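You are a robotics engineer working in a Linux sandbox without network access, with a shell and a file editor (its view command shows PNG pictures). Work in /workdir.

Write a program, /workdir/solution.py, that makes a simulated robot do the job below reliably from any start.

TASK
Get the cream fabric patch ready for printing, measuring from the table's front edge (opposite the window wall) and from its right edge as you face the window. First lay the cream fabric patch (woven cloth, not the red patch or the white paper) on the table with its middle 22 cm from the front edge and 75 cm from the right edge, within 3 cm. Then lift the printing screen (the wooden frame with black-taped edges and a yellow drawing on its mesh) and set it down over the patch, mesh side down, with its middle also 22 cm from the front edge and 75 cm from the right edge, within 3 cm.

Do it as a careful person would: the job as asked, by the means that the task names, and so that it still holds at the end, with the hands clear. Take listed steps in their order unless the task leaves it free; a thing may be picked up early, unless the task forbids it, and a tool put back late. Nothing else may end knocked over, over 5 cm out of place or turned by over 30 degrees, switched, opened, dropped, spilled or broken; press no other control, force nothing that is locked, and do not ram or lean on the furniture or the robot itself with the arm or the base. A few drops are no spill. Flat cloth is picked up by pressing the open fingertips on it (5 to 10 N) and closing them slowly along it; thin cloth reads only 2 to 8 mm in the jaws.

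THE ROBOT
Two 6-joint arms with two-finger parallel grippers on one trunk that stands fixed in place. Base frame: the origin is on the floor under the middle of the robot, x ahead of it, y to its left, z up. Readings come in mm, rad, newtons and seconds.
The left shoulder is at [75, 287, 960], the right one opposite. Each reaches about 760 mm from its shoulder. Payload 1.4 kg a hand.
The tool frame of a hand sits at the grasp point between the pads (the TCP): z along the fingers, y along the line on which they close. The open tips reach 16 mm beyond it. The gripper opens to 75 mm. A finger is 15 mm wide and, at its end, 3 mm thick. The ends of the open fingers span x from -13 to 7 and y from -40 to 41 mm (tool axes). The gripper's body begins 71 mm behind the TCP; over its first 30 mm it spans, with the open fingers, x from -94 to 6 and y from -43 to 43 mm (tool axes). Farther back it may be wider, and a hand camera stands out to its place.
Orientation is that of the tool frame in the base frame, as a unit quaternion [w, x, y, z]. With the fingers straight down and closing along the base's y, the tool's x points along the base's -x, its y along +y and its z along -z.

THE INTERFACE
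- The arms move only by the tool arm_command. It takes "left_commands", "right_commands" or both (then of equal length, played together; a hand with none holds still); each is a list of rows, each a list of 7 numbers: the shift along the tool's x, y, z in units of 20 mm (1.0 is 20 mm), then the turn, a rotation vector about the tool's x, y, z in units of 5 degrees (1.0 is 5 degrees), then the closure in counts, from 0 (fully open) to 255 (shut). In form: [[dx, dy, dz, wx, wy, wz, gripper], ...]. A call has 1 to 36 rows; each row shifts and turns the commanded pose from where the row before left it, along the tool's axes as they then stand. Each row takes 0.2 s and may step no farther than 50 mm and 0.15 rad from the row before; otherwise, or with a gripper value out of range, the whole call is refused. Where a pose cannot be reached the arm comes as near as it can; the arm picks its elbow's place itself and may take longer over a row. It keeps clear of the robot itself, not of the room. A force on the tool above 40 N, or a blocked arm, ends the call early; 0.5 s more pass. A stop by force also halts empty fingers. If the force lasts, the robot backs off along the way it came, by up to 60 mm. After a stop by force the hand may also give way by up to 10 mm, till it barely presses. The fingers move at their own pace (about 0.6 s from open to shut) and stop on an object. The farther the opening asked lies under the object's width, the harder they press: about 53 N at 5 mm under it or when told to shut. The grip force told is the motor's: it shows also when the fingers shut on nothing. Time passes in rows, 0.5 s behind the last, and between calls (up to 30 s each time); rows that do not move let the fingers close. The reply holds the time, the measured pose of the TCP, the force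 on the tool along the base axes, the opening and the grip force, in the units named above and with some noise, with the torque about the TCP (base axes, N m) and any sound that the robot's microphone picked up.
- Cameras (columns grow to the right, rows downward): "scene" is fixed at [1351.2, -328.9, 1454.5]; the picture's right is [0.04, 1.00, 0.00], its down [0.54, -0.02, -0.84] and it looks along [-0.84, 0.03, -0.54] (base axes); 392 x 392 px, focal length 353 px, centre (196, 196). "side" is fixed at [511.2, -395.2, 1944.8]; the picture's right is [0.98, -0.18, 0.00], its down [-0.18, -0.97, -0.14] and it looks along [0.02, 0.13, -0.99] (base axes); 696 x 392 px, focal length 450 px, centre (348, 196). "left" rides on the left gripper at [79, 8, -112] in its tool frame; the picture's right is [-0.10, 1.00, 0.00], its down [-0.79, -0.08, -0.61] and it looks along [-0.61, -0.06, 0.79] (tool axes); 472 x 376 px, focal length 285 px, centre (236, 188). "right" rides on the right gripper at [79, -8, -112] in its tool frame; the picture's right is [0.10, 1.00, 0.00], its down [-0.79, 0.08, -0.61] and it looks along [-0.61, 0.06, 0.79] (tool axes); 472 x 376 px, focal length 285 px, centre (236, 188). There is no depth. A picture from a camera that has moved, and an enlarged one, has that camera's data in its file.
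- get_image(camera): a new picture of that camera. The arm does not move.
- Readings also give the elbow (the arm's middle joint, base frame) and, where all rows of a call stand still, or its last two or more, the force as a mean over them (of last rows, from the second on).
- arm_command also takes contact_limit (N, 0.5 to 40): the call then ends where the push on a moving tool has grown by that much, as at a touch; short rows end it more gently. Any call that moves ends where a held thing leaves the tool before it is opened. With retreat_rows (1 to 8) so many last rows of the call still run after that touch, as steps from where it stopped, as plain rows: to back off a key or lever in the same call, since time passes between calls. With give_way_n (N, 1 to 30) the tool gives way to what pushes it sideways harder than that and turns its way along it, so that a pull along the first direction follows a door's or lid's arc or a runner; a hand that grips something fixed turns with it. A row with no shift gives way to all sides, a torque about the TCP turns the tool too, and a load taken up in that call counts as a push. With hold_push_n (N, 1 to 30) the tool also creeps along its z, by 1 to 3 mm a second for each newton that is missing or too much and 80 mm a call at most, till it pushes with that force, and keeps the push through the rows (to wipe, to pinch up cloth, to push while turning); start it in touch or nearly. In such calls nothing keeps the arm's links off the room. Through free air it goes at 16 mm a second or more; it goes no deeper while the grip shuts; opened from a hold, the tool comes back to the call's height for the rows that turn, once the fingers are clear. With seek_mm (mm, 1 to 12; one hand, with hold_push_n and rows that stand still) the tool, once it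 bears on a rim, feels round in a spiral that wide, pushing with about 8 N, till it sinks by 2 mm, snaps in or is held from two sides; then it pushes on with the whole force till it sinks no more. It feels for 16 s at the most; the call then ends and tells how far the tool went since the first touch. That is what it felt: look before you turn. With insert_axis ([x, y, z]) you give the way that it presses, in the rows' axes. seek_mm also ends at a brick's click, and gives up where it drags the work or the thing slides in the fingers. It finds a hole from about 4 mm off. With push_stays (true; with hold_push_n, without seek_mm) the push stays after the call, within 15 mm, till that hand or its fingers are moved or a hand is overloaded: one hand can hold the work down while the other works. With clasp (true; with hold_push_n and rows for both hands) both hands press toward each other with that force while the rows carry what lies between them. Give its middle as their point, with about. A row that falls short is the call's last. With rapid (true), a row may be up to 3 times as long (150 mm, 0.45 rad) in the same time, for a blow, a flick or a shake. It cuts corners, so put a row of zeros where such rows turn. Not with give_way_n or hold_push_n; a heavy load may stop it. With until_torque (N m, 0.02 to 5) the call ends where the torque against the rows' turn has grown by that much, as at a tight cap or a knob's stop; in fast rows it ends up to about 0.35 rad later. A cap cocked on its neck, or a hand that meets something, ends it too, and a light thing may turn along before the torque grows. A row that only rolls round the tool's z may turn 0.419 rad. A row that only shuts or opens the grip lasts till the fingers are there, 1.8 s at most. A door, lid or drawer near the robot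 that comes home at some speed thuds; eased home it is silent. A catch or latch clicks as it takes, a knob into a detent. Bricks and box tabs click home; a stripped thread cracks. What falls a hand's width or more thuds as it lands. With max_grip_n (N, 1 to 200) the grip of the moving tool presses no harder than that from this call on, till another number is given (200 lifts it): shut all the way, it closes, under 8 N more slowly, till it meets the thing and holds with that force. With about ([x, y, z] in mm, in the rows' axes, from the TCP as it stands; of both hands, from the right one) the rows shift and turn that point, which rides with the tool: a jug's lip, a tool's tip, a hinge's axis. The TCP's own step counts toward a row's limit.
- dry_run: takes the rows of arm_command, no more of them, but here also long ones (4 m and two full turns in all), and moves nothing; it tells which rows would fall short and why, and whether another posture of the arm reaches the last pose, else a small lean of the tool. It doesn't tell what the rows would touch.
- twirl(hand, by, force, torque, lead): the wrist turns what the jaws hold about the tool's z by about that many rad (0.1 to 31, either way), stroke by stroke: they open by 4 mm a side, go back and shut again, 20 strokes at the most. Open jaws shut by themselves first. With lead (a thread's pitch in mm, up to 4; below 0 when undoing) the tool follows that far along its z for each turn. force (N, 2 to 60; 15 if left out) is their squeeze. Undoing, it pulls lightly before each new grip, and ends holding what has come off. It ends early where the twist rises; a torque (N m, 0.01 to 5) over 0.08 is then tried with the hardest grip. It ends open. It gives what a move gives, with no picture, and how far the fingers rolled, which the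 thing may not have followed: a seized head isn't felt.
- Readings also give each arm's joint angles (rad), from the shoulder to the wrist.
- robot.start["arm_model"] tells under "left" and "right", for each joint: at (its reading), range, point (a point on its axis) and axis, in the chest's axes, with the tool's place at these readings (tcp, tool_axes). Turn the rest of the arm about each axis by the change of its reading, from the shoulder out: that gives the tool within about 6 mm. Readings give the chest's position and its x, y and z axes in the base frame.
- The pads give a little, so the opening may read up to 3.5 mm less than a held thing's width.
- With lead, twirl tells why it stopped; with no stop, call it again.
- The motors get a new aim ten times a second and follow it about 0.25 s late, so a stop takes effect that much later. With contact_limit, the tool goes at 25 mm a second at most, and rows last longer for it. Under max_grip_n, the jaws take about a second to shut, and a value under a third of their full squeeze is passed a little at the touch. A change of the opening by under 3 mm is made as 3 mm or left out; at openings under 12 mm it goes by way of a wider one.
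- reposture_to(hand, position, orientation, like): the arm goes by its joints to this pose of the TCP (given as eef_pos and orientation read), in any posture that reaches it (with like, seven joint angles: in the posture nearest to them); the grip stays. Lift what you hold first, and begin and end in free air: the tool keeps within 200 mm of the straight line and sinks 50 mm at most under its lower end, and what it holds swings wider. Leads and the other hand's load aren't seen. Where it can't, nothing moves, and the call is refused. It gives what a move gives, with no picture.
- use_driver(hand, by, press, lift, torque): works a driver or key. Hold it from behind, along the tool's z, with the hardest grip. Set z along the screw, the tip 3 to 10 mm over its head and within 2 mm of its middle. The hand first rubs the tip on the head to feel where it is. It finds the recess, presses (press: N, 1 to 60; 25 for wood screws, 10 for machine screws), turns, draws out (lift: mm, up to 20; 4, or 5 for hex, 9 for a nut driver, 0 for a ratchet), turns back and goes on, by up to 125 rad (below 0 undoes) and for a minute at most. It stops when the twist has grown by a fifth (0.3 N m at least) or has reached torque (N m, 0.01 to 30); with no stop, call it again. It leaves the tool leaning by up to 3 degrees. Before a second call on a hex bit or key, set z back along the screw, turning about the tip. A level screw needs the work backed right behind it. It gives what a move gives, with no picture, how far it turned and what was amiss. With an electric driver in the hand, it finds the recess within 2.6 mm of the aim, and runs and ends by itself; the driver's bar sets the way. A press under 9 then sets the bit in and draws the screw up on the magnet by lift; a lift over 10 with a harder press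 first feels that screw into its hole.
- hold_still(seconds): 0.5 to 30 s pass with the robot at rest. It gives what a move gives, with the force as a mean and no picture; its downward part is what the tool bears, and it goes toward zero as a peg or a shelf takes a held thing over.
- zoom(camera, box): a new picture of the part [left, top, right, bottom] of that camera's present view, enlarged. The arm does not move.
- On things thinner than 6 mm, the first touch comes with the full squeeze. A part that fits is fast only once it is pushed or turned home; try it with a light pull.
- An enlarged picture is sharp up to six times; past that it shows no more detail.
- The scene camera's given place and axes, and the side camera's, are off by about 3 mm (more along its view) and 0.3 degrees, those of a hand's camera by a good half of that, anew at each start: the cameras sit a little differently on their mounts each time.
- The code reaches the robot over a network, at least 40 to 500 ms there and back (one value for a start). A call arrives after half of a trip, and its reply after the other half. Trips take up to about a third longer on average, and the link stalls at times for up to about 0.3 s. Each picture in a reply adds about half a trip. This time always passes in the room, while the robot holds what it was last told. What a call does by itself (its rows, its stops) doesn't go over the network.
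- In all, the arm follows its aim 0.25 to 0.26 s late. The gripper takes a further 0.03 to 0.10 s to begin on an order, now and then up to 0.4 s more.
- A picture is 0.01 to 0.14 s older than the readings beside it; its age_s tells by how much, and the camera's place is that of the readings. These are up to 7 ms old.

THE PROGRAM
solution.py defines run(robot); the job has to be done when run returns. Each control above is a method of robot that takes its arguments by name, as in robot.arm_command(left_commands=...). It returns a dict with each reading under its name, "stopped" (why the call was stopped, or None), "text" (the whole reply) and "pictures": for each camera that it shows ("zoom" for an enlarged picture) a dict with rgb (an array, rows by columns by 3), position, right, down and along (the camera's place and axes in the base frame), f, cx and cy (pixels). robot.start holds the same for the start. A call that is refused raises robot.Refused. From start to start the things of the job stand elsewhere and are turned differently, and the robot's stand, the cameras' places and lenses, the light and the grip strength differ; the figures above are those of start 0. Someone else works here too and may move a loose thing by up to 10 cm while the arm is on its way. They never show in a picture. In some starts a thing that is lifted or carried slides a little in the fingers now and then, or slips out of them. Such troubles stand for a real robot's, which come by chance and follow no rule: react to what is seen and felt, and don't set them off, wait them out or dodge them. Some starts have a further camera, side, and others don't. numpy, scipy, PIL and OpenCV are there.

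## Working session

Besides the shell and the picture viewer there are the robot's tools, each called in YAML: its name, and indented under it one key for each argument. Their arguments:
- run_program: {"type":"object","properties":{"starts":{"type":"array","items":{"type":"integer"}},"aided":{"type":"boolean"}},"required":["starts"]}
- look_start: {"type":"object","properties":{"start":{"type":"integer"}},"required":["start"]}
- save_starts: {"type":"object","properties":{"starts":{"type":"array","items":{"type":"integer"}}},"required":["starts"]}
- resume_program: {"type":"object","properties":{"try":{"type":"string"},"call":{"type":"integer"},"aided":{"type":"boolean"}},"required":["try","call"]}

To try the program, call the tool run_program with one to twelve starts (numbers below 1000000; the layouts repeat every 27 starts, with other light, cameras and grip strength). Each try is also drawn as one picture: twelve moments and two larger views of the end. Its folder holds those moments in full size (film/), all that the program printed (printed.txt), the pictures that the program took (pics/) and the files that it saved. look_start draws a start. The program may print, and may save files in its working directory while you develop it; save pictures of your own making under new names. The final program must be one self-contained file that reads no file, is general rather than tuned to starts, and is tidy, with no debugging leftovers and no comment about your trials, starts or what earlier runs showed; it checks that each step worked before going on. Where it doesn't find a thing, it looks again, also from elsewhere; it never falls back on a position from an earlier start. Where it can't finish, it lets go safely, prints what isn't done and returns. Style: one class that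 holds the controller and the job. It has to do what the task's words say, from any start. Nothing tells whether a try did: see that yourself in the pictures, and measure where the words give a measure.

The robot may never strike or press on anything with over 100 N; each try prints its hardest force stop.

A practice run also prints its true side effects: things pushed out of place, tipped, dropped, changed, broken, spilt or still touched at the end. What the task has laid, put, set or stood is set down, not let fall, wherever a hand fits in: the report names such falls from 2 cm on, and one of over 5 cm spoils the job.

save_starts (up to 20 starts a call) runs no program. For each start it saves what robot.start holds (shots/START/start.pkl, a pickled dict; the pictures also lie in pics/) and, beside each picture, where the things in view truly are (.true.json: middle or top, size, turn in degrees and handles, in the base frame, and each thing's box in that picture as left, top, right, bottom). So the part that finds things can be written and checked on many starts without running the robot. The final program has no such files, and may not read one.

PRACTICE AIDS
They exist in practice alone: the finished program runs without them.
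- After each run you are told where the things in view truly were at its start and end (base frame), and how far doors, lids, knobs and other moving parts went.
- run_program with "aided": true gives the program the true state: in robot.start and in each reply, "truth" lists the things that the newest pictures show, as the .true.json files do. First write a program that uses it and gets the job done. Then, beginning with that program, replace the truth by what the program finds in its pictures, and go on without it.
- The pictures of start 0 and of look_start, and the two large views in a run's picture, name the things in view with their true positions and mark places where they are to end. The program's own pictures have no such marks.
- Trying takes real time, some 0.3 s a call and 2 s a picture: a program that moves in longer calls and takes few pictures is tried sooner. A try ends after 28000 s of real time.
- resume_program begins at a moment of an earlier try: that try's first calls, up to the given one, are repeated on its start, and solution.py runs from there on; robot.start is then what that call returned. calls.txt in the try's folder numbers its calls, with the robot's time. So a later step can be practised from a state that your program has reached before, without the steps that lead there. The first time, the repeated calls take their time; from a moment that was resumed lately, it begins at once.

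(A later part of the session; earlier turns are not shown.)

```bash
cd /workdir && python3 - <<'E'
p='src/b_ctl.py'; s=open(p).read().rstrip('\n')+'\n'; open(p,'w').write(s)
p='src/c_job.py'; s='\n'+open(p).read().lstrip('\n'); open(p,'w').write(s)
E
cat src/a_geo.py src/b_ctl.py src/c_job.py > solution.py && python3 -m py_compile solution.py && grep -n -B3 -A1 "\-\-\- the patch\|^class " solution.py; wc -l solution.py
```

```text
460-
461-
462-
463:class PrintingJob:
464-    """Controller of the two arms, and the job that they do."""
--
873-            raise RuntimeError("the table's front and right edges are not to be seen")
874-        self.goal = goal
875-
876:    # ------------------------------------------------------------ the patch
877-
1217 solution.py
grep: warning: stray \ before -
grep: warning: stray \ before -
```

run_program:
  starts: [2700,2703,2706,2707,2709,2712,2714,2717,2720,2721,2722,2726]

```text
start 2700: the program ran to its end; ended at 121 s after 101 calls; force stops 0; side effects: none; picture: runs/036_start2700/film.png
truly, at the start (base frame, mm): fabric patch middle [501.0, 171.0, 851.0], its own corners [[387.0, 90.0, 851.0], [605.0, 79.0, 851.0], [614.0, 249.0, 851.0], [396.0, 259.0, 851.0]], 100% lying open; work table middle [1015.0, 4.0, 425.0], turned -90.0 degrees; printing screen middle [618.0, -456.0, 859.0], turned -90.0 degrees
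truly, at the end (base frame, mm): fabric patch middle [573.0, -6.0, 850.0], its own corners [[464.0, -93.0, 850.0], [679.0, -92.0, 850.0], [681.0, 78.0, 851.0], [464.0, 76.0, 850.0]], 100% lying open; work table middle [1015.0, 4.0, 425.0], turned -90.0 degrees; printing screen middle [569.0, -20.0, 860.0], turned -90.0 degrees

start 2703: the program ran to its end; ended at 105 s after 86 calls; force stops 0; side effects: none; picture: runs/036_start2703/film.png
truly, at the start (base frame, mm): fabric patch middle [451.0, 221.0, 851.0], its own corners [[337.0, 140.0, 851.0], [555.0, 129.0, 851.0], [564.0, 299.0, 851.0], [346.0, 309.0, 851.0]], 100% lying open; work table middle [965.0, 54.0, 425.0], turned -90.0 degrees; printing screen middle [558.0, -384.0, 859.0], turned -90.0 degrees; long tape strip middle [639.0, 385.0, 857.0], its own corners [[609.0, 523.0, 860.0], [622.0, 249.0, 883.0], [669.0, 249.0, 874.0], [657.0, 524.0, 864.0]], 100% lying open
truly, at the end (base frame, mm): fabric patch middle [529.0, 43.0, 850.0], its own corners [[412.0, -30.0, 850.0], [622.0, -55.0, 850.0], [646.0, 113.0, 850.0], [431.0, 138.0, 850.0]], 100% lying open; work table middle [965.0, 54.0, 425.0], turned -90.0 degrees; printing screen middle [520.0, 34.0, 860.0], turned -90.0 degrees; long tape strip middle [639.0, 385.0, 857.0], its own corners [[609.0, 523.0, 860.0], [622.0, 249.0, 883.0], [669.0, 249.0, 874.0], [657.0, 524.0, 864.0]], 100% lying open

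start 2706: the program ran to its end; ended at 208 s after 186 calls; force stops 0; side effects: none; picture: runs/036_start2706/film.png
truly, at the start (base frame, mm): fabric patch middle [551.0, 121.0, 851.0], its own corners [[437.0, 40.0, 851.0], [655.0, 29.0, 851.0], [664.0, 199.0, 851.0], [446.0, 209.0, 851.0]], 100% lying open; work table middle [1065.0, -46.0, 425.0], turned -90.0 degrees; printing screen middle [682.0, -440.0, 859.0], turned -90.0 degrees
truly, at the end (base frame, mm): fabric patch middle [618.0, -61.0, 850.0], its own corners [[510.0, -149.0, 850.0], [723.0, -146.0, 850.0], [726.0, 23.0, 850.0], [509.0, 20.0, 850.0]], 100% lying open; work table middle [1065.0, -46.0, 425.0], turned -90.0 degrees; printing screen middle [618.0, -67.0, 860.0], turned -90.0 degrees

start 2707: the program ran to its end; ended at 201 s after 142 calls; force stops 0; side effects: none; picture: runs/036_start2707/film.png
truly, at the start (base frame, mm): fabric patch middle [551.0, 221.0, 851.0], its own corners [[437.0, 140.0, 851.0], [655.0, 129.0, 851.0], [664.0, 299.0, 851.0], [446.0, 309.0, 851.0]], 100% lying open; work table middle [1065.0, 54.0, 425.0], turned -90.0 degrees; printing screen middle [540.0, -408.0, 859.0], turned -90.0 degrees
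truly, at the end (base frame, mm): fabric patch middle [618.0, 45.0, 850.0], its own corners [[533.0, -64.0, 850.0], [739.0, -15.0, 850.0], [704.0, 151.0, 850.0], [496.0, 101.0, 850.0]], 100% lying open; work table middle [1065.0, 54.0, 425.0], turned -90.0 degrees; printing screen middle [625.0, 34.0, 860.0], turned -90.0 degrees

start 2709: the program ran to its end; ended at 144 s after 113 calls; force stops 0; side effects: none; picture: runs/036_start2709/film.png
truly, at the start (base frame, mm): fabric patch middle [451.0, 171.0, 851.0], its own corners [[337.0, 90.0, 851.0], [555.0, 79.0, 851.0], [564.0, 249.0, 851.0], [346.0, 259.0, 851.0]], 100% lying open; work table middle [965.0, 4.0, 425.0], turned -90.0 degrees; printing screen middle [635.0, -431.0, 859.0], turned -90.0 degrees; long tape strip middle [639.0, 335.0, 857.0], its own corners [[609.0, 473.0, 860.0], [622.0, 199.0, 883.0], [669.0, 199.0, 874.0], [657.0, 474.0, 864.0]], 100% lying open; short tape strip middle [696.0, 270.0, 855.0], its own corners [[687.0, 326.0, 851.0], [682.0, 217.0, 866.0], [706.0, 216.0, 863.0], [711.0, 324.0, 852.0]], 100% lying open
truly, at the end (base frame, mm): fabric patch middle [519.0, 1.0, 850.0], its own corners [[412.0, -86.0, 850.0], [625.0, -85.0, 850.0], [626.0, 83.0, 851.0], [410.0, 83.0, 851.0]], 100% lying open; work table middle [965.0, 4.0, 425.0], turned -90.0 degrees; printing screen middle [519.0, -19.0, 860.0], turned -90.0 degrees; long tape strip middle [640.0, 340.0, 858.0], its own corners [[615.0, 479.0, 860.0], [618.0, 204.0, 883.0], [665.0, 203.0, 874.0], [663.0, 478.0, 864.0]], 100% lying open

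start 2712: the program ran to its end; ended at 117 s after 88 calls; force stops 0; side effects: none; picture: runs/036_start2712/film.png
truly, at the start (base frame, mm): fabric patch middle [501.0, 121.0, 851.0], its own corners [[387.0, 40.0, 851.0], [605.0, 29.0, 851.0], [614.0, 199.0, 851.0], [396.0, 209.0, 851.0]], 100% lying open; work table middle [1015.0, -46.0, 425.0], turned -90.0 degrees; printing screen middle [626.0, -524.0, 859.0], turned -90.0 degrees
truly, at the end (base frame, mm): fabric patch middle [560.0, -64.0, 850.0], its own corners [[453.0, -153.0, 850.0], [663.0, -149.0, 850.0], [669.0, 21.0, 850.0], [450.0, 16.0, 851.0]], 100% lying open; work table middle [1015.0, -46.0, 425.0], turned -90.0 degrees; printing screen middle [574.0, -69.0, 860.0], turned -90.0 degrees

start 2714: the program ran to its end; ended at 103 s after 89 calls; force stops 0; side effects: none; picture: runs/036_start2714/film.png
truly, at the start (base frame, mm): fabric patch middle [451.0, 221.0, 851.0], its own corners [[337.0, 140.0, 851.0], [555.0, 129.0, 851.0], [564.0, 299.0, 851.0], [346.0, 309.0, 851.0]], 100% lying open; work table middle [965.0, 54.0, 425.0], turned -90.0 degrees; printing screen middle [485.0, -425.0, 859.0], turned -90.0 degrees; long tape strip middle [639.0, 385.0, 857.0], its own corners [[609.0, 523.0, 860.0], [622.0, 249.0, 883.0], [669.0, 249.0, 874.0], [657.0, 524.0, 864.0]], 100% lying open
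truly, at the end (base frame, mm): fabric patch middle [517.0, 35.0, 850.0], its own corners [[401.0, -41.0, 850.0], [611.0, -60.0, 850.0], [633.0, 107.0, 850.0], [417.0, 128.0, 850.0]], 100% lying open; work table middle [965.0, 54.0, 425.0], turned -90.0 degrees; printing screen middle [521.0, 35.0, 860.0], turned -90.0 degrees; long tape strip middle [639.0, 385.0, 858.0], its own corners [[609.0, 523.0, 860.0], [622.0, 249.0, 884.0], [669.0, 249.0, 874.0], [657.0, 524.0, 864.0]], 100% lying open

start 2717: the program ran to its end; ended at 106 s after 84 calls; force stops 0; side effects: none; picture: runs/036_start2717/film.png
truly, at the start (base frame, mm): fabric patch middle [501.0, 121.0, 851.0], its own corners [[387.0, 40.0, 851.0], [605.0, 29.0, 851.0], [614.0, 199.0, 851.0], [396.0, 209.0, 851.0]], 100% lying open; work table middle [1015.0, -46.0, 425.0], turned -90.0 degrees; printing screen middle [544.0, -481.0, 859.0], turned -90.0 degrees
truly, at the end (base frame, mm): fabric patch middle [566.0, -58.0, 850.0], its own corners [[458.0, -145.0, 850.0], [672.0, -144.0, 850.0], [675.0, 26.0, 850.0], [457.0, 24.0, 851.0]], 100% lying open; work table middle [1015.0, -46.0, 425.0], turned -90.0 degrees; printing screen middle [574.0, -66.0, 860.0], turned -90.0 degrees

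start 2720: the program ran to its end; ended at 141 s after 104 calls; force stops 0; side effects: none; picture: runs/036_start2720/film.png
truly, at the start (base frame, mm): fabric patch middle [501.0, 121.0, 851.0], its own corners [[387.0, 40.0, 851.0], [605.0, 29.0, 851.0], [614.0, 199.0, 851.0], [396.0, 209.0, 851.0]], 100% lying open; work table middle [1015.0, -46.0, 425.0], turned -90.0 degrees; printing screen middle [529.0, -505.0, 859.0], turned -90.0 degrees
truly, at the end (base frame, mm): fabric patch middle [569.0, -65.0, 850.0], its own corners [[459.0, -148.0, 850.0], [671.0, -154.0, 850.0], [680.0, 15.0, 850.0], [462.0, 20.0, 850.0]], 100% lying open; work table middle [1015.0, -46.0, 425.0], turned -90.0 degrees; printing screen middle [574.0, -70.0, 860.0], turned -90.0 degrees

start 2721: the program ran to its end; ended at 203 s after 162 calls; force stops 0; side effects: none; picture: runs/036_start2721/film.png
truly, at the start (base frame, mm): fabric patch middle [551.0, 171.0, 851.0], its own corners [[437.0, 90.0, 851.0], [655.0, 79.0, 851.0], [664.0, 249.0, 851.0], [446.0, 259.0, 851.0]], 100% lying open; work table middle [1065.0, 4.0, 425.0], turned -90.0 degrees; printing screen middle [590.0, -468.0, 859.0], turned -90.0 degrees
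truly, at the end (base frame, mm): fabric patch middle [612.0, -18.0, 850.0], its own corners [[518.0, -120.0, 850.0], [731.0, -86.0, 850.0], [705.0, 82.0, 850.0], [491.0, 46.0, 850.0]], 100% lying open; work table middle [1065.0, 4.0, 425.0], turned -90.0 degrees; printing screen middle [618.0, -19.0, 860.0], turned -90.0 degrees

start 2722: the program ran to its end; ended at 205 s after 167 calls; force stops 0; side effects: none; picture: runs/036_start2722/film.png
truly, at the start (base frame, mm): fabric patch middle [501.0, 171.0, 851.0], its own corners [[387.0, 90.0, 851.0], [605.0, 79.0, 851.0], [614.0, 249.0, 851.0], [396.0, 259.0, 851.0]], 100% lying open; work table middle [1015.0, 4.0, 425.0], turned -90.0 degrees; printing screen middle [709.0, -379.0, 859.0], turned -90.0 degrees
truly, at the end (base frame, mm): fabric patch middle [567.0, -4.0, 850.0], its own corners [[463.0, -97.0, 850.0], [678.0, -84.0, 850.0], [670.0, 86.0, 850.0], [453.0, 72.0, 851.0]], 100% lying open; work table middle [1015.0, 4.0, 425.0], turned -90.0 degrees; printing screen middle [569.0, -17.0, 860.0], turned -90.0 degrees

start 2726: the program ran to its end; ended at 161 s after 124 calls; force stops 0; side effects: none; picture: runs/036_start2726/film.png
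truly, at the start (base frame, mm): fabric patch middle [501.0, 121.0, 851.0], its own corners [[387.0, 40.0, 851.0], [605.0, 29.0, 851.0], [614.0, 199.0, 851.0], [396.0, 209.0, 851.0]], 100% lying open; work table middle [1015.0, -46.0, 425.0], turned -90.0 degrees; printing screen middle [654.0, -495.0, 859.0], turned -90.0 degrees
truly, at the end (base frame, mm): fabric patch middle [567.0, -69.0, 850.0], its own corners [[473.0, -171.0, 850.0], [682.0, -140.0, 850.0], [663.0, 29.0, 850.0], [448.0, -4.0, 850.0]], 100% lying open; work table middle [1015.0, -46.0, 425.0], turned -90.0 degrees; printing screen middle [574.0, -69.0, 860.0], turned -90.0 degrees
```

View /workdir/runs/036_start2709/film.png

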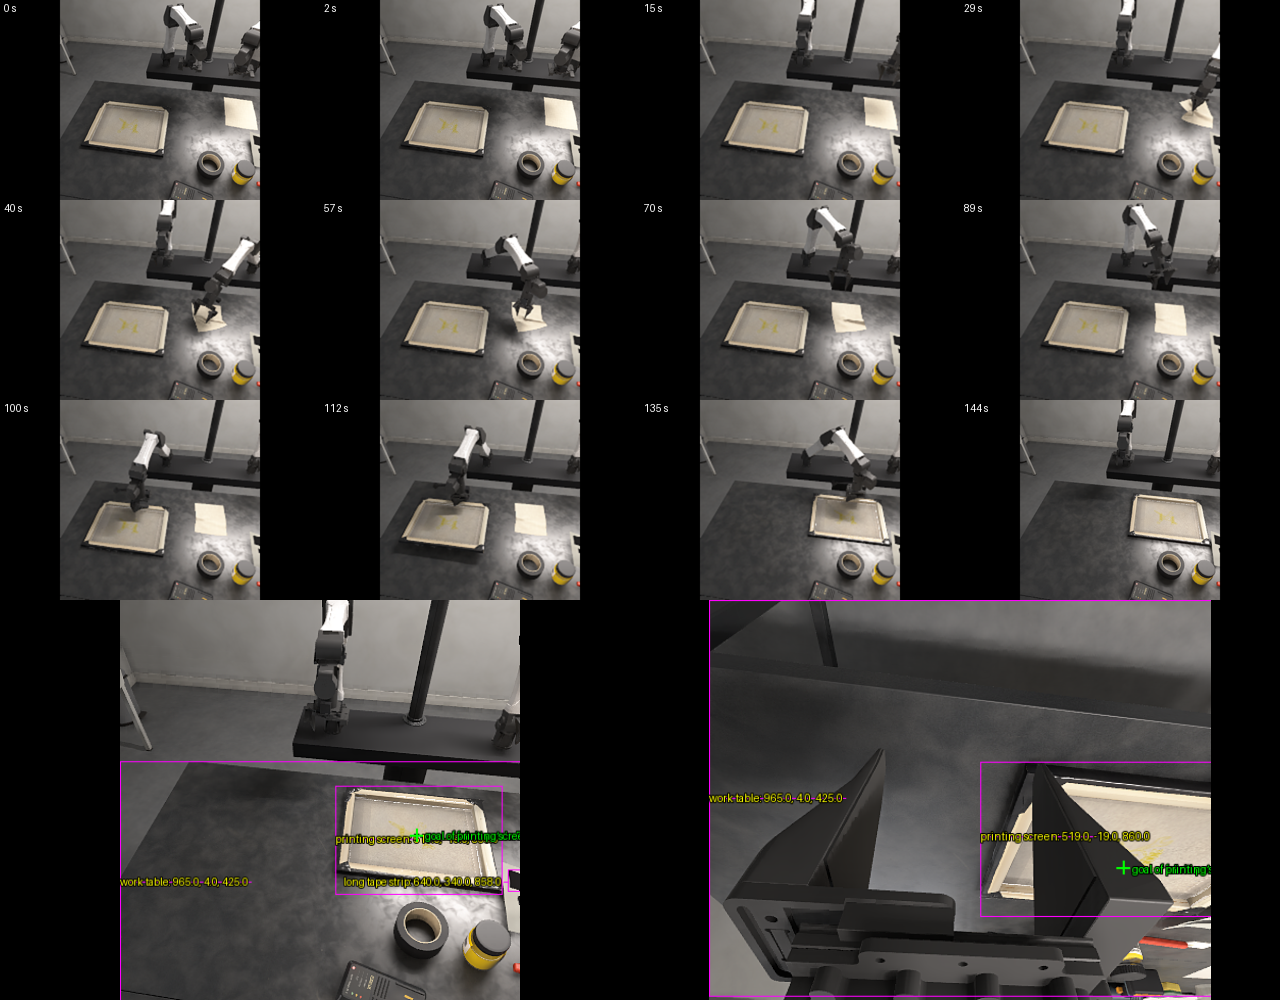

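```bash
cd /workdir && ls runs/036_start2706; cat runs/036_start*/printed.txt | head; for r in runs/036_*; do echo "$r $(awk '{printf "%s", ($4=="zoom"?"z":$4=="get_image"?"G":$4=="arm_command"?".":"R")}' $r/calls.txt)"; done
```

```text
calls.txt
film
film.png
pics
printed.txt
solution.py
runs/036_start2700 GGzzzzGG.G.GGGzzzz..zzG.zz........zzzz.zzG.zz.....zzzz...zzG.....zzzz...zz.zz.zz.zz.zz..zz..zz..zz.zz
runs/036_start2703 GGzzzzGG.G.GGGzzzz..zzG.zz.........zzzz...zzG.....zzzz...zz.zz.zz.zz.zz..zz..zz..zz.zz
runs/036_start2706 GGzzzzGG.G.GGGzzzz..zzG.zz........zzzz..zzG.zz......zzzz..zzG.....zzzz...zz.zz.zz..zz..zz..zzzz...zzG.....zzzz....zzzz..zzG.....zzzz....zzzz..zzG.....zzzz...zz.zz.zz.zz.zz..zz..zz..zz.zz
runs/036_start2707 GGzzzzGG.G.GGGzzzz..zzG.zz.........zzzz.zz.zz.......zzzz...zzG.....zzzz...zz.zz.zz..zz..zz..zzzz..zzG.....zzzz...zz.zz.zz.zz.zz..zz..zz..zz.zz
runs/036_start2709 GGzzzzGG.G.GGGzzzz..zzG.zz........zzzz..zz.zz....zzzz.zz.zz....zzzz..zzG.....zzzz...zz.zz.zz.zz.zz..zz..zz..zz.zz
runs/036_start2712 GGzzzzGG.G.GGGzzzz..zzG.zz........zzzz..zzG......zzzz...zz.zz.zz.zz.zz.zz..zz..zz..zz.zz
runs/036_start2714 GGzzzzGG.G.GGGzzzz..zzG.zz........zzzz...zzG......zzzz...zz.zz.zz.zz.zz.zz..zz..zz..zz.zz
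runs/036_start2717 GGzzzzGG.G.GGGzzzz..zzG.zz........zzzz..zzG.....zzzz...zz.zz.zz.zz.zz..zz..zz..zz.zz
runs/036_start2720 GGzzzzGG.G.GGGzzzz..zzG.zz........zzzz..zzG.zz.......zzzz..zzG......zzzz...zz.zz.zz.zz.zz..zz..zz..zz.zz
runs/036_start2721 GGzzzzGG.G.GGGzzzz..zzG.zz........zzzz..zzG.zz......zzzz..zzG.....zzzz...zz.zz.zz..zz..zz..zzzz..zzG.....zzzz...zz.zz..zz..zzG.....zz...zz.zz.zz.zz..zz..zz..zz.zz
runs/036_start2722 GGzzzzGG.G.GGGzzzz..zzG.zz.........zzzz..zzG.zz.....zzzz..zzG.....zzzz...zz.zz.zz..zz..zz..zzzz...zzG.....zzzz...zz..zzzz..zzG.....zzzz...zz.zz.zz.zz.zz..zz..zz..zz.zz
runs/036_start2726 GGzzzzGG.G.GGGzzzz..zzG.zz........zzzz..zzG.....zzzz...zz.zz.zz..zz..zz..zzzz...zzG.....zzzz...zz.zz.zz.zz.zz..zz..zz..zz.zz
```

run_program:
  starts: [5401,5402,5404,5405,5408,5410,5411,5413]

```text
start 5401: the program ran to its end; ended at 126 s after 102 calls; force stops 0; side effects: none; picture: runs/037_start5401/film.png
truly, at the start (base frame, mm): fabric patch middle [501.0, 171.0, 851.0], its own corners [[387.0, 90.0, 851.0], [605.0, 79.0, 851.0], [614.0, 249.0, 851.0], [396.0, 259.0, 851.0]], 100% lying open; work table middle [1015.0, 4.0, 425.0], turned -90.0 degrees; printing screen middle [493.0, -386.0, 859.0], turned -90.0 degrees
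truly, at the end (base frame, mm): fabric patch middle [577.0, -9.0, 850.0], its own corners [[470.0, -97.0, 850.0], [683.0, -93.0, 850.0], [684.0, 77.0, 850.0], [466.0, 71.0, 850.0]], 100% lying open; work table middle [1015.0, 4.0, 425.0], turned -90.0 degrees; printing screen middle [575.0, -19.0, 860.0], turned -90.0 degrees

start 5402: the program ran to its end; ended at 122 s after 101 calls; force stops 0; side effects: none; picture: runs/037_start5402/film.png
truly, at the start (base frame, mm): fabric patch middle [451.0, 221.0, 851.0], its own corners [[337.0, 140.0, 851.0], [555.0, 129.0, 851.0], [564.0, 299.0, 851.0], [346.0, 309.0, 851.0]], 100% lying open; work table middle [965.0, 54.0, 425.0], turned -90.0 degrees; printing screen middle [622.0, -327.0, 859.0], turned -90.0 degrees; long tape strip middle [639.0, 385.0, 857.0], its own corners [[609.0, 523.0, 860.0], [622.0, 249.0, 883.0], [669.0, 249.0, 874.0], [657.0, 524.0, 864.0]], 100% lying open
truly, at the end (base frame, mm): fabric patch middle [525.0, 37.0, 850.0], its own corners [[401.0, -21.0, 850.0], [606.0, -72.0, 850.0], [650.0, 91.0, 850.0], [440.0, 144.0, 850.0]], 100% lying open; work table middle [965.0, 54.0, 425.0], turned -90.0 degrees; printing screen middle [526.0, 29.0, 860.0], turned -90.0 degrees; long tape strip middle [639.0, 385.0, 857.0], its own corners [[609.0, 523.0, 860.0], [622.0, 249.0, 883.0], [669.0, 249.0, 874.0], [657.0, 524.0, 864.0]], 100% lying open

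start 5404: the program ran to its end; ended at 168 s after 104 calls; force stops 0; side effects: none; picture: runs/037_start5404/film.png
truly, at the start (base frame, mm): fabric patch middle [501.0, 221.0, 851.0], its own corners [[387.0, 140.0, 851.0], [605.0, 129.0, 851.0], [614.0, 299.0, 851.0], [396.0, 309.0, 851.0]], 100% lying open; work table middle [1015.0, 54.0, 425.0], turned -90.0 degrees; printing screen middle [584.0, -418.0, 859.0], turned -90.0 degrees
truly, at the end (base frame, mm): fabric patch middle [563.0, 39.0, 850.0], its own corners [[470.0, -62.0, 850.0], [682.0, -29.0, 850.0], [657.0, 138.0, 850.0], [443.0, 105.0, 850.0]], 100% lying open; work table middle [1015.0, 54.0, 425.0], turned -90.0 degrees; printing screen middle [566.0, 30.0, 860.0], turned -90.0 degrees

start 5405: the program ran to its end; ended at 175 s after 111 calls; force stops 0; side effects: none; picture: runs/037_start5405/film.png
truly, at the start (base frame, mm): fabric patch middle [501.0, 171.0, 851.0], its own corners [[387.0, 90.0, 851.0], [605.0, 79.0, 851.0], [614.0, 249.0, 851.0], [396.0, 259.0, 851.0]], 100% lying open; work table middle [1015.0, 4.0, 425.0], turned -90.0 degrees; printing screen middle [612.0, -491.0, 859.0], turned -90.0 degrees
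truly, at the end (base frame, mm): fabric patch middle [569.0, -19.0, 850.0], its own corners [[445.0, -77.0, 850.0], [653.0, -128.0, 850.0], [693.0, 37.0, 850.0], [483.0, 87.0, 850.0]], 100% lying open; work table middle [1015.0, 4.0, 425.0], turned -90.0 degrees; printing screen middle [565.0, -18.0, 860.0], turned -91.0 degrees

start 5408: the program ran to its end; ended at 118 s after 101 calls; force stops 0; side effects: none; picture: runs/037_start5408/film.png
truly, at the start (base frame, mm): fabric patch middle [451.0, 121.0, 851.0], its own corners [[337.0, 40.0, 851.0], [555.0, 29.0, 851.0], [564.0, 199.0, 851.0], [346.0, 209.0, 851.0]], 100% lying open; work table middle [965.0, -46.0, 425.0], turned -90.0 degrees; printing screen middle [556.0, -426.0, 859.0], turned -90.0 degrees
truly, at the end (base frame, mm): fabric patch middle [522.0, -55.0, 850.0], its own corners [[408.0, -134.0, 850.0], [619.0, -149.0, 850.0], [638.0, 19.0, 850.0], [420.0, 35.0, 851.0]], 100% lying open; work table middle [965.0, -46.0, 425.0], turned -90.0 degrees; printing screen middle [527.0, -69.0, 860.0], turned -89.0 degrees; long tape strip middle [639.0, 291.0, 858.0], its own corners [[614.0, 429.0, 861.0], [619.0, 155.0, 883.0], [666.0, 153.0, 874.0], [661.0, 429.0, 864.0]], 100% lying open

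start 5410: the program ran to its end; ended at 112 s after 101 calls; force stops 0; side effects: none; picture: runs/037_start5410/film.png
truly, at the start (base frame, mm): fabric patch middle [451.0, 221.0, 851.0], its own corners [[337.0, 140.0, 851.0], [555.0, 129.0, 851.0], [564.0, 299.0, 851.0], [346.0, 309.0, 851.0]], 100% lying open; work table middle [965.0, 54.0, 425.0], turned -90.0 degrees; printing screen middle [575.0, -351.0, 859.0], turned -90.0 degrees; long tape strip middle [639.0, 385.0, 857.0], its own corners [[609.0, 523.0, 860.0], [622.0, 249.0, 883.0], [669.0, 249.0, 874.0], [657.0, 524.0, 864.0]], 100% lying open
truly, at the end (base frame, mm): fabric patch middle [518.0, 39.0, 850.0], its own corners [[404.0, -38.0, 850.0], [616.0, -55.0, 850.0], [633.0, 112.0, 850.0], [417.0, 131.0, 850.0]], 100% lying open; work table middle [965.0, 54.0, 425.0], turned -90.0 degrees; printing screen middle [522.0, 30.0, 860.0], turned -90.0 degrees; long tape strip middle [639.0, 386.0, 858.0], its own corners [[610.0, 524.0, 861.0], [621.0, 250.0, 883.0], [668.0, 249.0, 874.0], [658.0, 525.0, 864.0]], 100% lying open

start 5411: the program ran to its end; ended at 152 s after 101 calls; force stops 0; side effects: none; picture: runs/037_start5411/film.png
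truly, at the start (base frame, mm): fabric patch middle [501.0, 171.0, 851.0], its own corners [[387.0, 90.0, 851.0], [605.0, 79.0, 851.0], [614.0, 249.0, 851.0], [396.0, 259.0, 851.0]], 100% lying open; work table middle [1015.0, 4.0, 425.0], turned -90.0 degrees; printing screen middle [482.0, -329.0, 859.0], turned -90.0 degrees
truly, at the end (base frame, mm): fabric patch middle [563.0, -10.0, 850.0], its own corners [[441.0, -73.0, 851.0], [645.0, -117.0, 851.0], [687.0, 48.0, 850.0], [474.0, 92.0, 850.0]], 100% lying open; work table middle [1015.0, 4.0, 425.0], turned -90.0 degrees; printing screen middle [569.0, -18.0, 860.0], turned -90.0 degrees

start 5413: the program ran to its end; ended at 127 s after 100 calls; force stops 0; side effects: none; picture: runs/037_start5413/film.png
truly, at the start (base frame, mm): fabric patch middle [501.0, 121.0, 851.0], its own corners [[387.0, 40.0, 851.0], [605.0, 29.0, 851.0], [614.0, 199.0, 851.0], [396.0, 209.0, 851.0]], 100% lying open; work table middle [1015.0, -46.0, 425.0], turned -90.0 degrees; printing screen middle [632.0, -445.0, 859.0], turned -90.0 degrees
truly, at the end (base frame, mm): fabric patch middle [573.0, -62.0, 850.0], its own corners [[468.0, -154.0, 850.0], [682.0, -142.0, 850.0], [678.0, 27.0, 850.0], [461.0, 16.0, 850.0]], 100% lying open; work table middle [1015.0, -46.0, 425.0], turned -90.0 degrees; printing screen middle [568.0, -71.0, 860.0], turned -90.0 degrees
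```

run_program:
  starts: [810015,810016,810018,810019,810023,810024,810025]

```text
start 810015: the program ran to its end; ended at 131 s after 101 calls; force stops 0; side effects: none; picture: runs/038_start810015/film.png
truly, at the start (base frame, mm): fabric patch middle [451.0, 171.0, 851.0], its own corners [[337.0, 90.0, 851.0], [555.0, 79.0, 851.0], [564.0, 249.0, 851.0], [346.0, 259.0, 851.0]], 100% lying open; work table middle [965.0, 4.0, 425.0], turned -90.0 degrees; printing screen middle [639.0, -326.0, 859.0], turned -90.0 degrees
truly, at the end (base frame, mm): fabric patch middle [521.0, -5.0, 850.0], its own corners [[410.0, -86.0, 850.0], [621.0, -97.0, 850.0], [634.0, 72.0, 850.0], [417.0, 83.0, 850.0]], 100% lying open; work table middle [965.0, 4.0, 425.0], turned -90.0 degrees; printing screen middle [523.0, -14.0, 860.0], turned -90.0 degrees; long tape strip middle [640.0, 346.0, 858.0], its own corners [[611.0, 484.0, 860.0], [640.0, 228.0, 893.0], [669.0, 209.0, 874.0], [659.0, 484.0, 864.0]], 100% lying open

start 810016: the program ran to its end; ended at 118 s after 101 calls; force stops 0; side effects: none; picture: runs/038_start810016/film.png
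truly, at the start (base frame, mm): fabric patch middle [501.0, 221.0, 851.0], its own corners [[387.0, 140.0, 851.0], [605.0, 129.0, 851.0], [614.0, 299.0, 851.0], [396.0, 309.0, 851.0]], 100% lying open; work table middle [1015.0, 54.0, 425.0], turned -90.0 degrees; printing screen middle [546.0, -308.0, 859.0], turned -90.0 degrees
truly, at the end (base frame, mm): fabric patch middle [566.0, 41.0, 850.0], its own corners [[464.0, -54.0, 850.0], [676.0, -37.0, 850.0], [668.0, 132.0, 850.0], [452.0, 115.0, 850.0]], 100% lying open; work table middle [1015.0, 54.0, 425.0], turned -90.0 degrees; printing screen middle [570.0, 33.0, 860.0], turned -90.0 degrees

start 810018: the program ran to its end; ended at 192 s after 150 calls; force stops 0; side effects: none; picture: runs/038_start810018/film.png
truly, at the start (base frame, mm): fabric patch middle [501.0, 171.0, 851.0], its own corners [[387.0, 90.0, 851.0], [605.0, 79.0, 851.0], [614.0, 249.0, 851.0], [396.0, 259.0, 851.0]], 100% lying open; work table middle [1015.0, 4.0, 425.0], turned -90.0 degrees; printing screen middle [565.0, -395.0, 859.0], turned -90.0 degrees
truly, at the end (base frame, mm): fabric patch middle [564.0, -14.0, 850.0], its own corners [[464.0, -108.0, 851.0], [678.0, -90.0, 850.0], [664.0, 78.0, 850.0], [449.0, 60.0, 851.0]], 100% lying open; work table middle [1015.0, 4.0, 425.0], turned -90.0 degrees; printing screen middle [563.0, -20.0, 860.0], turned -91.0 degrees

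start 810019: the program ran to its end; ended at 124 s after 105 calls; force stops 0; side effects: none; picture: runs/038_start810019/film.png
truly, at the start (base frame, mm): fabric patch middle [501.0, 221.0, 851.0], its own corners [[387.0, 140.0, 851.0], [605.0, 129.0, 851.0], [614.0, 299.0, 851.0], [396.0, 309.0, 851.0]], 100% lying open; work table middle [1015.0, 54.0, 425.0], turned -90.0 degrees; printing screen middle [573.0, -422.0, 859.0], turned -90.0 degrees
truly, at the end (base frame, mm): fabric patch middle [579.0, 40.0, 850.0], its own corners [[489.0, -64.0, 850.0], [695.0, -27.0, 850.0], [672.0, 141.0, 850.0], [457.0, 101.0, 850.0]], 100% lying open; work table middle [1015.0, 54.0, 425.0], turned -90.0 degrees; printing screen middle [570.0, 36.0, 860.0], turned -90.0 degrees

start 810023: the program ran to its end; ended at 170 s after 117 calls; force stops 0; side effects: none; picture: runs/038_start810023/film.png
truly, at the start (base frame, mm): fabric patch middle [501.0, 171.0, 851.0], its own corners [[387.0, 90.0, 851.0], [605.0, 79.0, 851.0], [614.0, 249.0, 851.0], [396.0, 259.0, 851.0]], 100% lying open; work table middle [1015.0, 4.0, 425.0], turned -90.0 degrees; printing screen middle [630.0, -456.0, 859.0], turned -90.0 degrees
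truly, at the end (base frame, mm): fabric patch middle [565.0, -13.0, 850.0], its own corners [[478.0, -118.0, 850.0], [686.0, -74.0, 850.0], [651.0, 92.0, 850.0], [440.0, 41.0, 850.0]], 100% lying open; work table middle [1015.0, 4.0, 425.0], turned -90.0 degrees; printing screen middle [571.0, -20.0, 860.0], turned -90.0 degrees

start 810024: the program ran to its end; ended at 112 s after 91 calls; force stops 0; side effects: none; picture: runs/038_start810024/film.png
truly, at the start (base frame, mm): fabric patch middle [451.0, 121.0, 851.0], its own corners [[337.0, 40.0, 851.0], [555.0, 29.0, 851.0], [564.0, 199.0, 851.0], [346.0, 209.0, 851.0]], 100% lying open; work table middle [965.0, -46.0, 425.0], turned -90.0 degrees; printing screen middle [537.0, -367.0, 859.0], turned -90.0 degrees
truly, at the end (base frame, mm): fabric patch middle [521.0, -66.0, 850.0], its own corners [[404.0, -140.0, 850.0], [614.0, -162.0, 850.0], [640.0, 5.0, 850.0], [422.0, 28.0, 850.0]], 100% lying open; work table middle [965.0, -46.0, 425.0], turned -90.0 degrees; printing screen middle [517.0, -72.0, 860.0], turned -89.0 degrees; long tape strip middle [639.0, 285.0, 857.0], its own corners [[609.0, 423.0, 860.0], [622.0, 149.0, 883.0], [669.0, 149.0, 874.0], [657.0, 424.0, 864.0]], 100% lying open

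start 810025: the program ran to its end; ended at 145 s after 95 calls; force stops 0; side effects: none; picture: runs/038_start810025/film.png
truly, at the start (base frame, mm): fabric patch middle [501.0, 121.0, 851.0], its own corners [[387.0, 40.0, 851.0], [605.0, 29.0, 851.0], [614.0, 199.0, 851.0], [396.0, 209.0, 851.0]], 100% lying open; work table middle [1015.0, -46.0, 425.0], turned -90.0 degrees; printing screen middle [600.0, -393.0, 859.0], turned -90.0 degrees
truly, at the end (base frame, mm): fabric patch middle [562.0, -64.0, 850.0], its own corners [[455.0, -153.0, 850.0], [666.0, -149.0, 850.0], [671.0, 21.0, 850.0], [453.0, 17.0, 850.0]], 100% lying open; work table middle [1015.0, -46.0, 425.0], turned -90.0 degrees; printing screen middle [570.0, -67.0, 860.0], turned -90.0 degrees
```

```bash
cd /workdir && for r in runs/03[678]_*; do cmp -s solution.py $r/solution.py || echo "differs $r"; done; cat runs/03[678]_*/printed.txt | wc -c
python3 - <<'E'
import numpy as np
# start: table xy, patch xy, screen xy (true end places from the run reports)
D={2700:(1015,4,573,-6,569,-20),2703:(965,54,529,43,520,34),2706:(1065,-46,618,-61,618,-67),2707:(1065,54,618,45,625,34),
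2709:(965,4,519,1,519,-19),2712:(1015,-46,560,-64,574,-69),2714:(965,54,517,35,521,35),2717:(1015,-46,566,-58,574,-66),
2720:(1015,-46,569,-65,574,-70),2721:(1065,4,612,-18,618,-19),2722:(1015,4,567,-4,569,-17),2726:(1015,-46,567,-69,574,-69),
5401:(1015,4,577,-9,575,-19),5402:(965,54,525,37,526,29),5404:(1015,54,563,39,566,30),5405:(1015,4,569,-19,565,-18),
5408:(965,-46,522,-55,527,-69),5410:(965,54,518,39,522,30),5411:(1015,4,563,-10,569,-18),5413:(1015,-46,573,-62,568,-71),
810015:(965,4,521,-5,523,-14),810016:(1015,54,566,41,570,33),810018:(1015,4,564,-14,563,-20),810019:(1015,54,579,40,570,36),
810023:(1015,4,565,-13,571,-20),810024:(965,-46,521,-66,517,-72),810025:(1015,-46,562,-64,570,-67)}
A=np.array(list(D.values()),float); g=A[:,:2]-[445,16]
for n,c in(('patch',2),('screen',4)):
    e=np.linalg.norm(A[:,c:c+2]-g,axis=1); print(n,'mean %.1f max %.1f'%(e.mean(),e.max()))
print(len(D),'tries,',len({s%27 for s in D}),'layouts')
E
for r in runs/03[78]_*; do echo "${r#runs/} $(awk '{printf "%s", ($4=="zoom"?"z":$4=="get_image"?"G":$4=="arm_command"?".":"R")}' $r/calls.txt)"; done
```

```text
0
patch mean 6.7 max 13.0
screen mean 7.1 max 10.8
27 tries, 27 layouts
037_start5401 GGzzzzGG.G.GGGzzzz..zzG.zz........zzzz.zzG.zz......zzzz...zzG.....zzzz...zz.zz.zz.zz.zz..zz..zz..zz.zz
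037_start5402 GGzzzzGG.G.GGGzzzz..zzG.zz........zzzz.zzG.zz.....zzzz...zzG.....zzzz...zz.zz.zz.zz.zz..zz..zz..zz.zz
037_start5404 GGzzzzGG.G.GGGzzzz..zzG.zz.....zzzz.zzG.zz........zzzz...zzG.....zzzz...zz.zz.zz.zz.zz.zz..zz..zz..zz.zz
037_start5405 GGzzzzGG.G.GGGzzzz..zzG.zz.........zzzz...zzG.....zzzz....zzzz..zzG.....zzzz...zz.zz.zz.zz.zz.zz..zz..zz..zz.zz
037_start5408 GGzzzzGG.G.GGGzzzz..zzG.zz........zzzz.zzG.zz......zzzz..zzG.....zzzz...zz.zz.zz.zz.zz..zz..zz..zz.zz
037_start5410 GGzzzzGG.G.GGGzzzz..zzG.zz........zzzz.zzG.zz.....zzzz...zzG.....zzzz...zz.zz.zz.zz.zz..zz..zz..zz.zz
037_start5411 GGzzzzGG.G.GGGzzzz..zzG.zz........zzzz..zz.zz.....zzzz..zzG......zzzz...zz.zz.zz.zz.zz..zz..zz..zz.zz
037_start5413 GGzzzzGG.G.GGGzzzz..zzG.zz........zzzz.zzG.zz.....zzzz..zzG.....zzzz...zz.zz.zz.zz.zz..zz..zz..zz.zz
038_start810015 GGzzzzGG.G.GGGzzzz..zzG.zz........zzzz.zzG.zz.....zzzz...zzG.....zzzz...zz.zz.zz.zz.zz..zz..zz..zz.zz
038_start810016 GGzzzzGG.G.GGGzzzz..zzG.zz........zzzz.zzG.zz.....zzzz...zzG.....zzzz...zz.zz.zz.zz.zz..zz..zz..zz.zz
038_start810018 GGzzzzGG.G.GGGzzzz..zzG.zz......zzzz.zzG.zz.........zzzz..zzG.zz.....zzzz..zzG.....zzzz...zz.zz.zz.zz.zz..zz..zz..zzG.....zz...zz.zz.zz..zz..zz..zz.zz
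038_start810019 GGzzzzGG.G.GGGzzzz..zzG.zz........zzzz.zzG.zz......zzzz...zzG.....zzzz...zz.zz.zz.zz.zz.zz..zz..zz..zz.zz
038_start810023 GGzzzzGG.G.GGGzzzz..zzG.zz........zzzz..zz.zz....zzzz..zzG.zz.....zzzz...zzG.....zzzz...zz.zz.zz.zz.zz..zz..zz..zz.zz
038_start810024 GGzzzzGG.G.GGGzzzz.G.GGGzzzz..zzG.zz........zzzz..zzG.....zzzz...zz.zz.zz.zz..zz..zz..zz.zz
038_start810025 GGzzzzGG.G.GGGzzzz.G.GGGzzzz..zzG.zz........zzzz..zzG......zzzz...zz.zz.zz.zz.zz..zz..zz..zz.zz
```

View /workdir/runs/038_start810015/film.png

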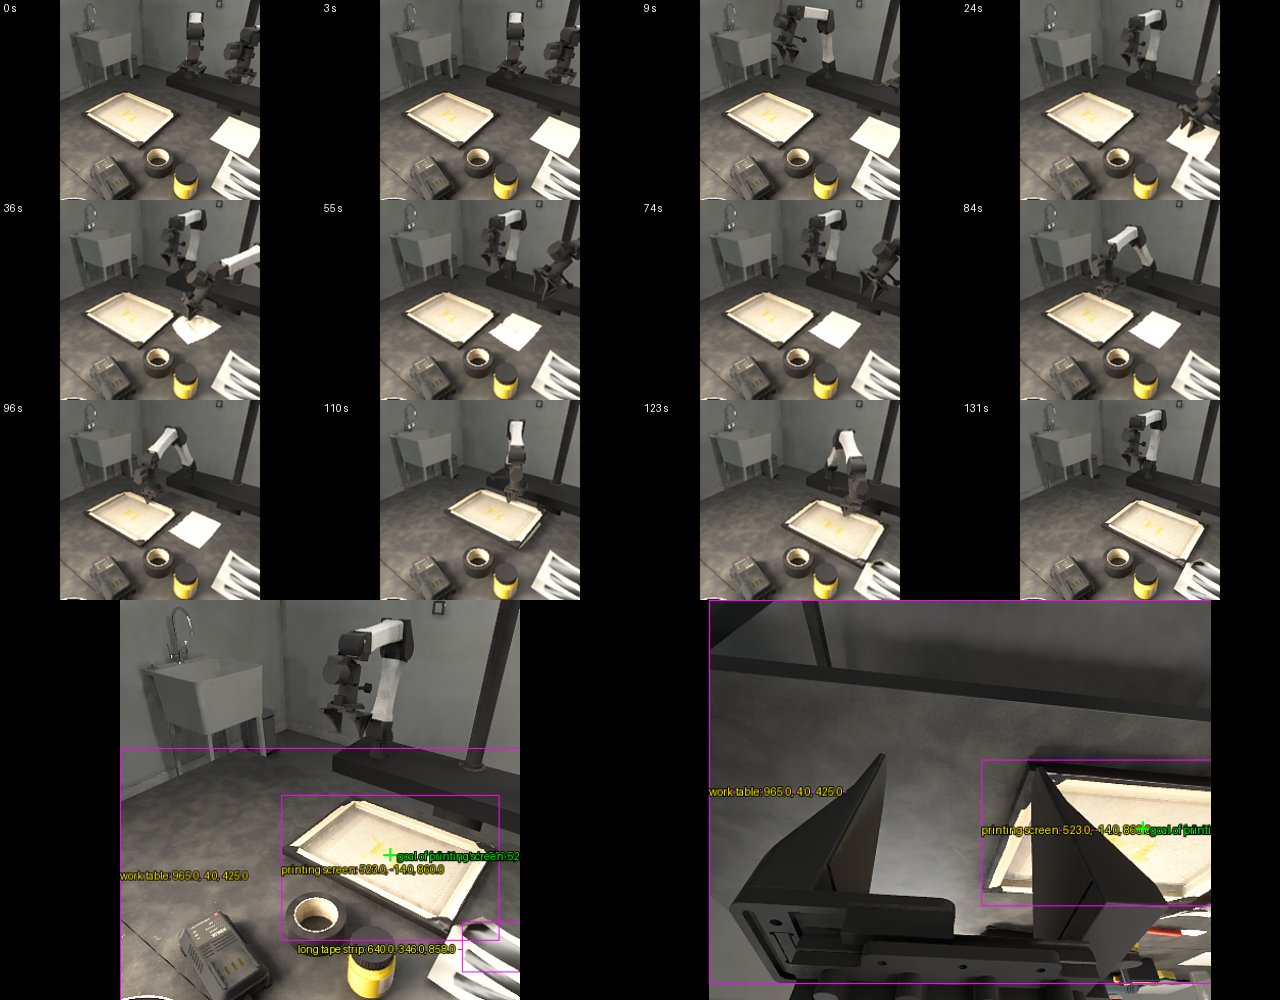

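```bash
cd /workdir && cat src/a_geo.py src/b_ctl.py src/c_job.py | cmp - solution.py && echo identical && python -m py_compile solution.py && wc -l solution.py && grep -nE "^class |^def |open\(|pickle|truth|imwrite|\.save" solution.py; ls -d */ | head -50
```

```text
identical
1217 solution.py
50:def turn(*vector):
54:def turn_vector(rotation):
58:def heading_of(rotation):
62:def hand_rotation(heading, tilt):
67:def shifted(pose, shift):
71:def direction(heading):
75:def level(vector):
80:def bearing(start, end):
84:def at_height(point, height):
88:def gap(a, b):
93:def corners(pose, size):
98:def screen_body(pose):
103:def handle(pose):
108:def outline_pose(outline):
113:def flatness(outline):
118:def depth_inside(outline, point):
122:def overlap(outline_a, outline_b):
127:def rectangle(size, margin):
139:def outline_shape(outline):
149:def cloth_depth(rotation):
154:def creep(rotation):
159:def between(start, end, share):
164:def separation(a, b):
169:def other(hand):
173:def level_grid(xs, ys, height):
184:def project(view, points):
191:def sample(view, points, layer="pale"):
198:def hidden_behind(view, bodies):
212:def pixel_size(view, points, normals):
221:def search(views, shape, height, count):
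252:def trace(view, points, normals, reach):
273:def robust_solve(design, values, noise, reach, play, used=0):
284:def fit(views, shape, pose, play, pivot=None):
311:def traced_shape(views, shape, pose):
322:def swing_onto(view, shape, pose, pivot):
341:def moved_view(view, seen, true):
348:def evenly_pale(views, pose, size):
358:def yellow_inside(views, pose):
370:def cloth_corners(views, pose):
393:def rumpled_cloth(views, around):
426:def first_edge(view, origin, heading, span, depth):
451:def agreed_edge(views, *where):
463:class PrintingJob:
1212:def run(robot):
__pycache__/
dev/
old/
pics/
runs/
shots/
src/
start0/
```

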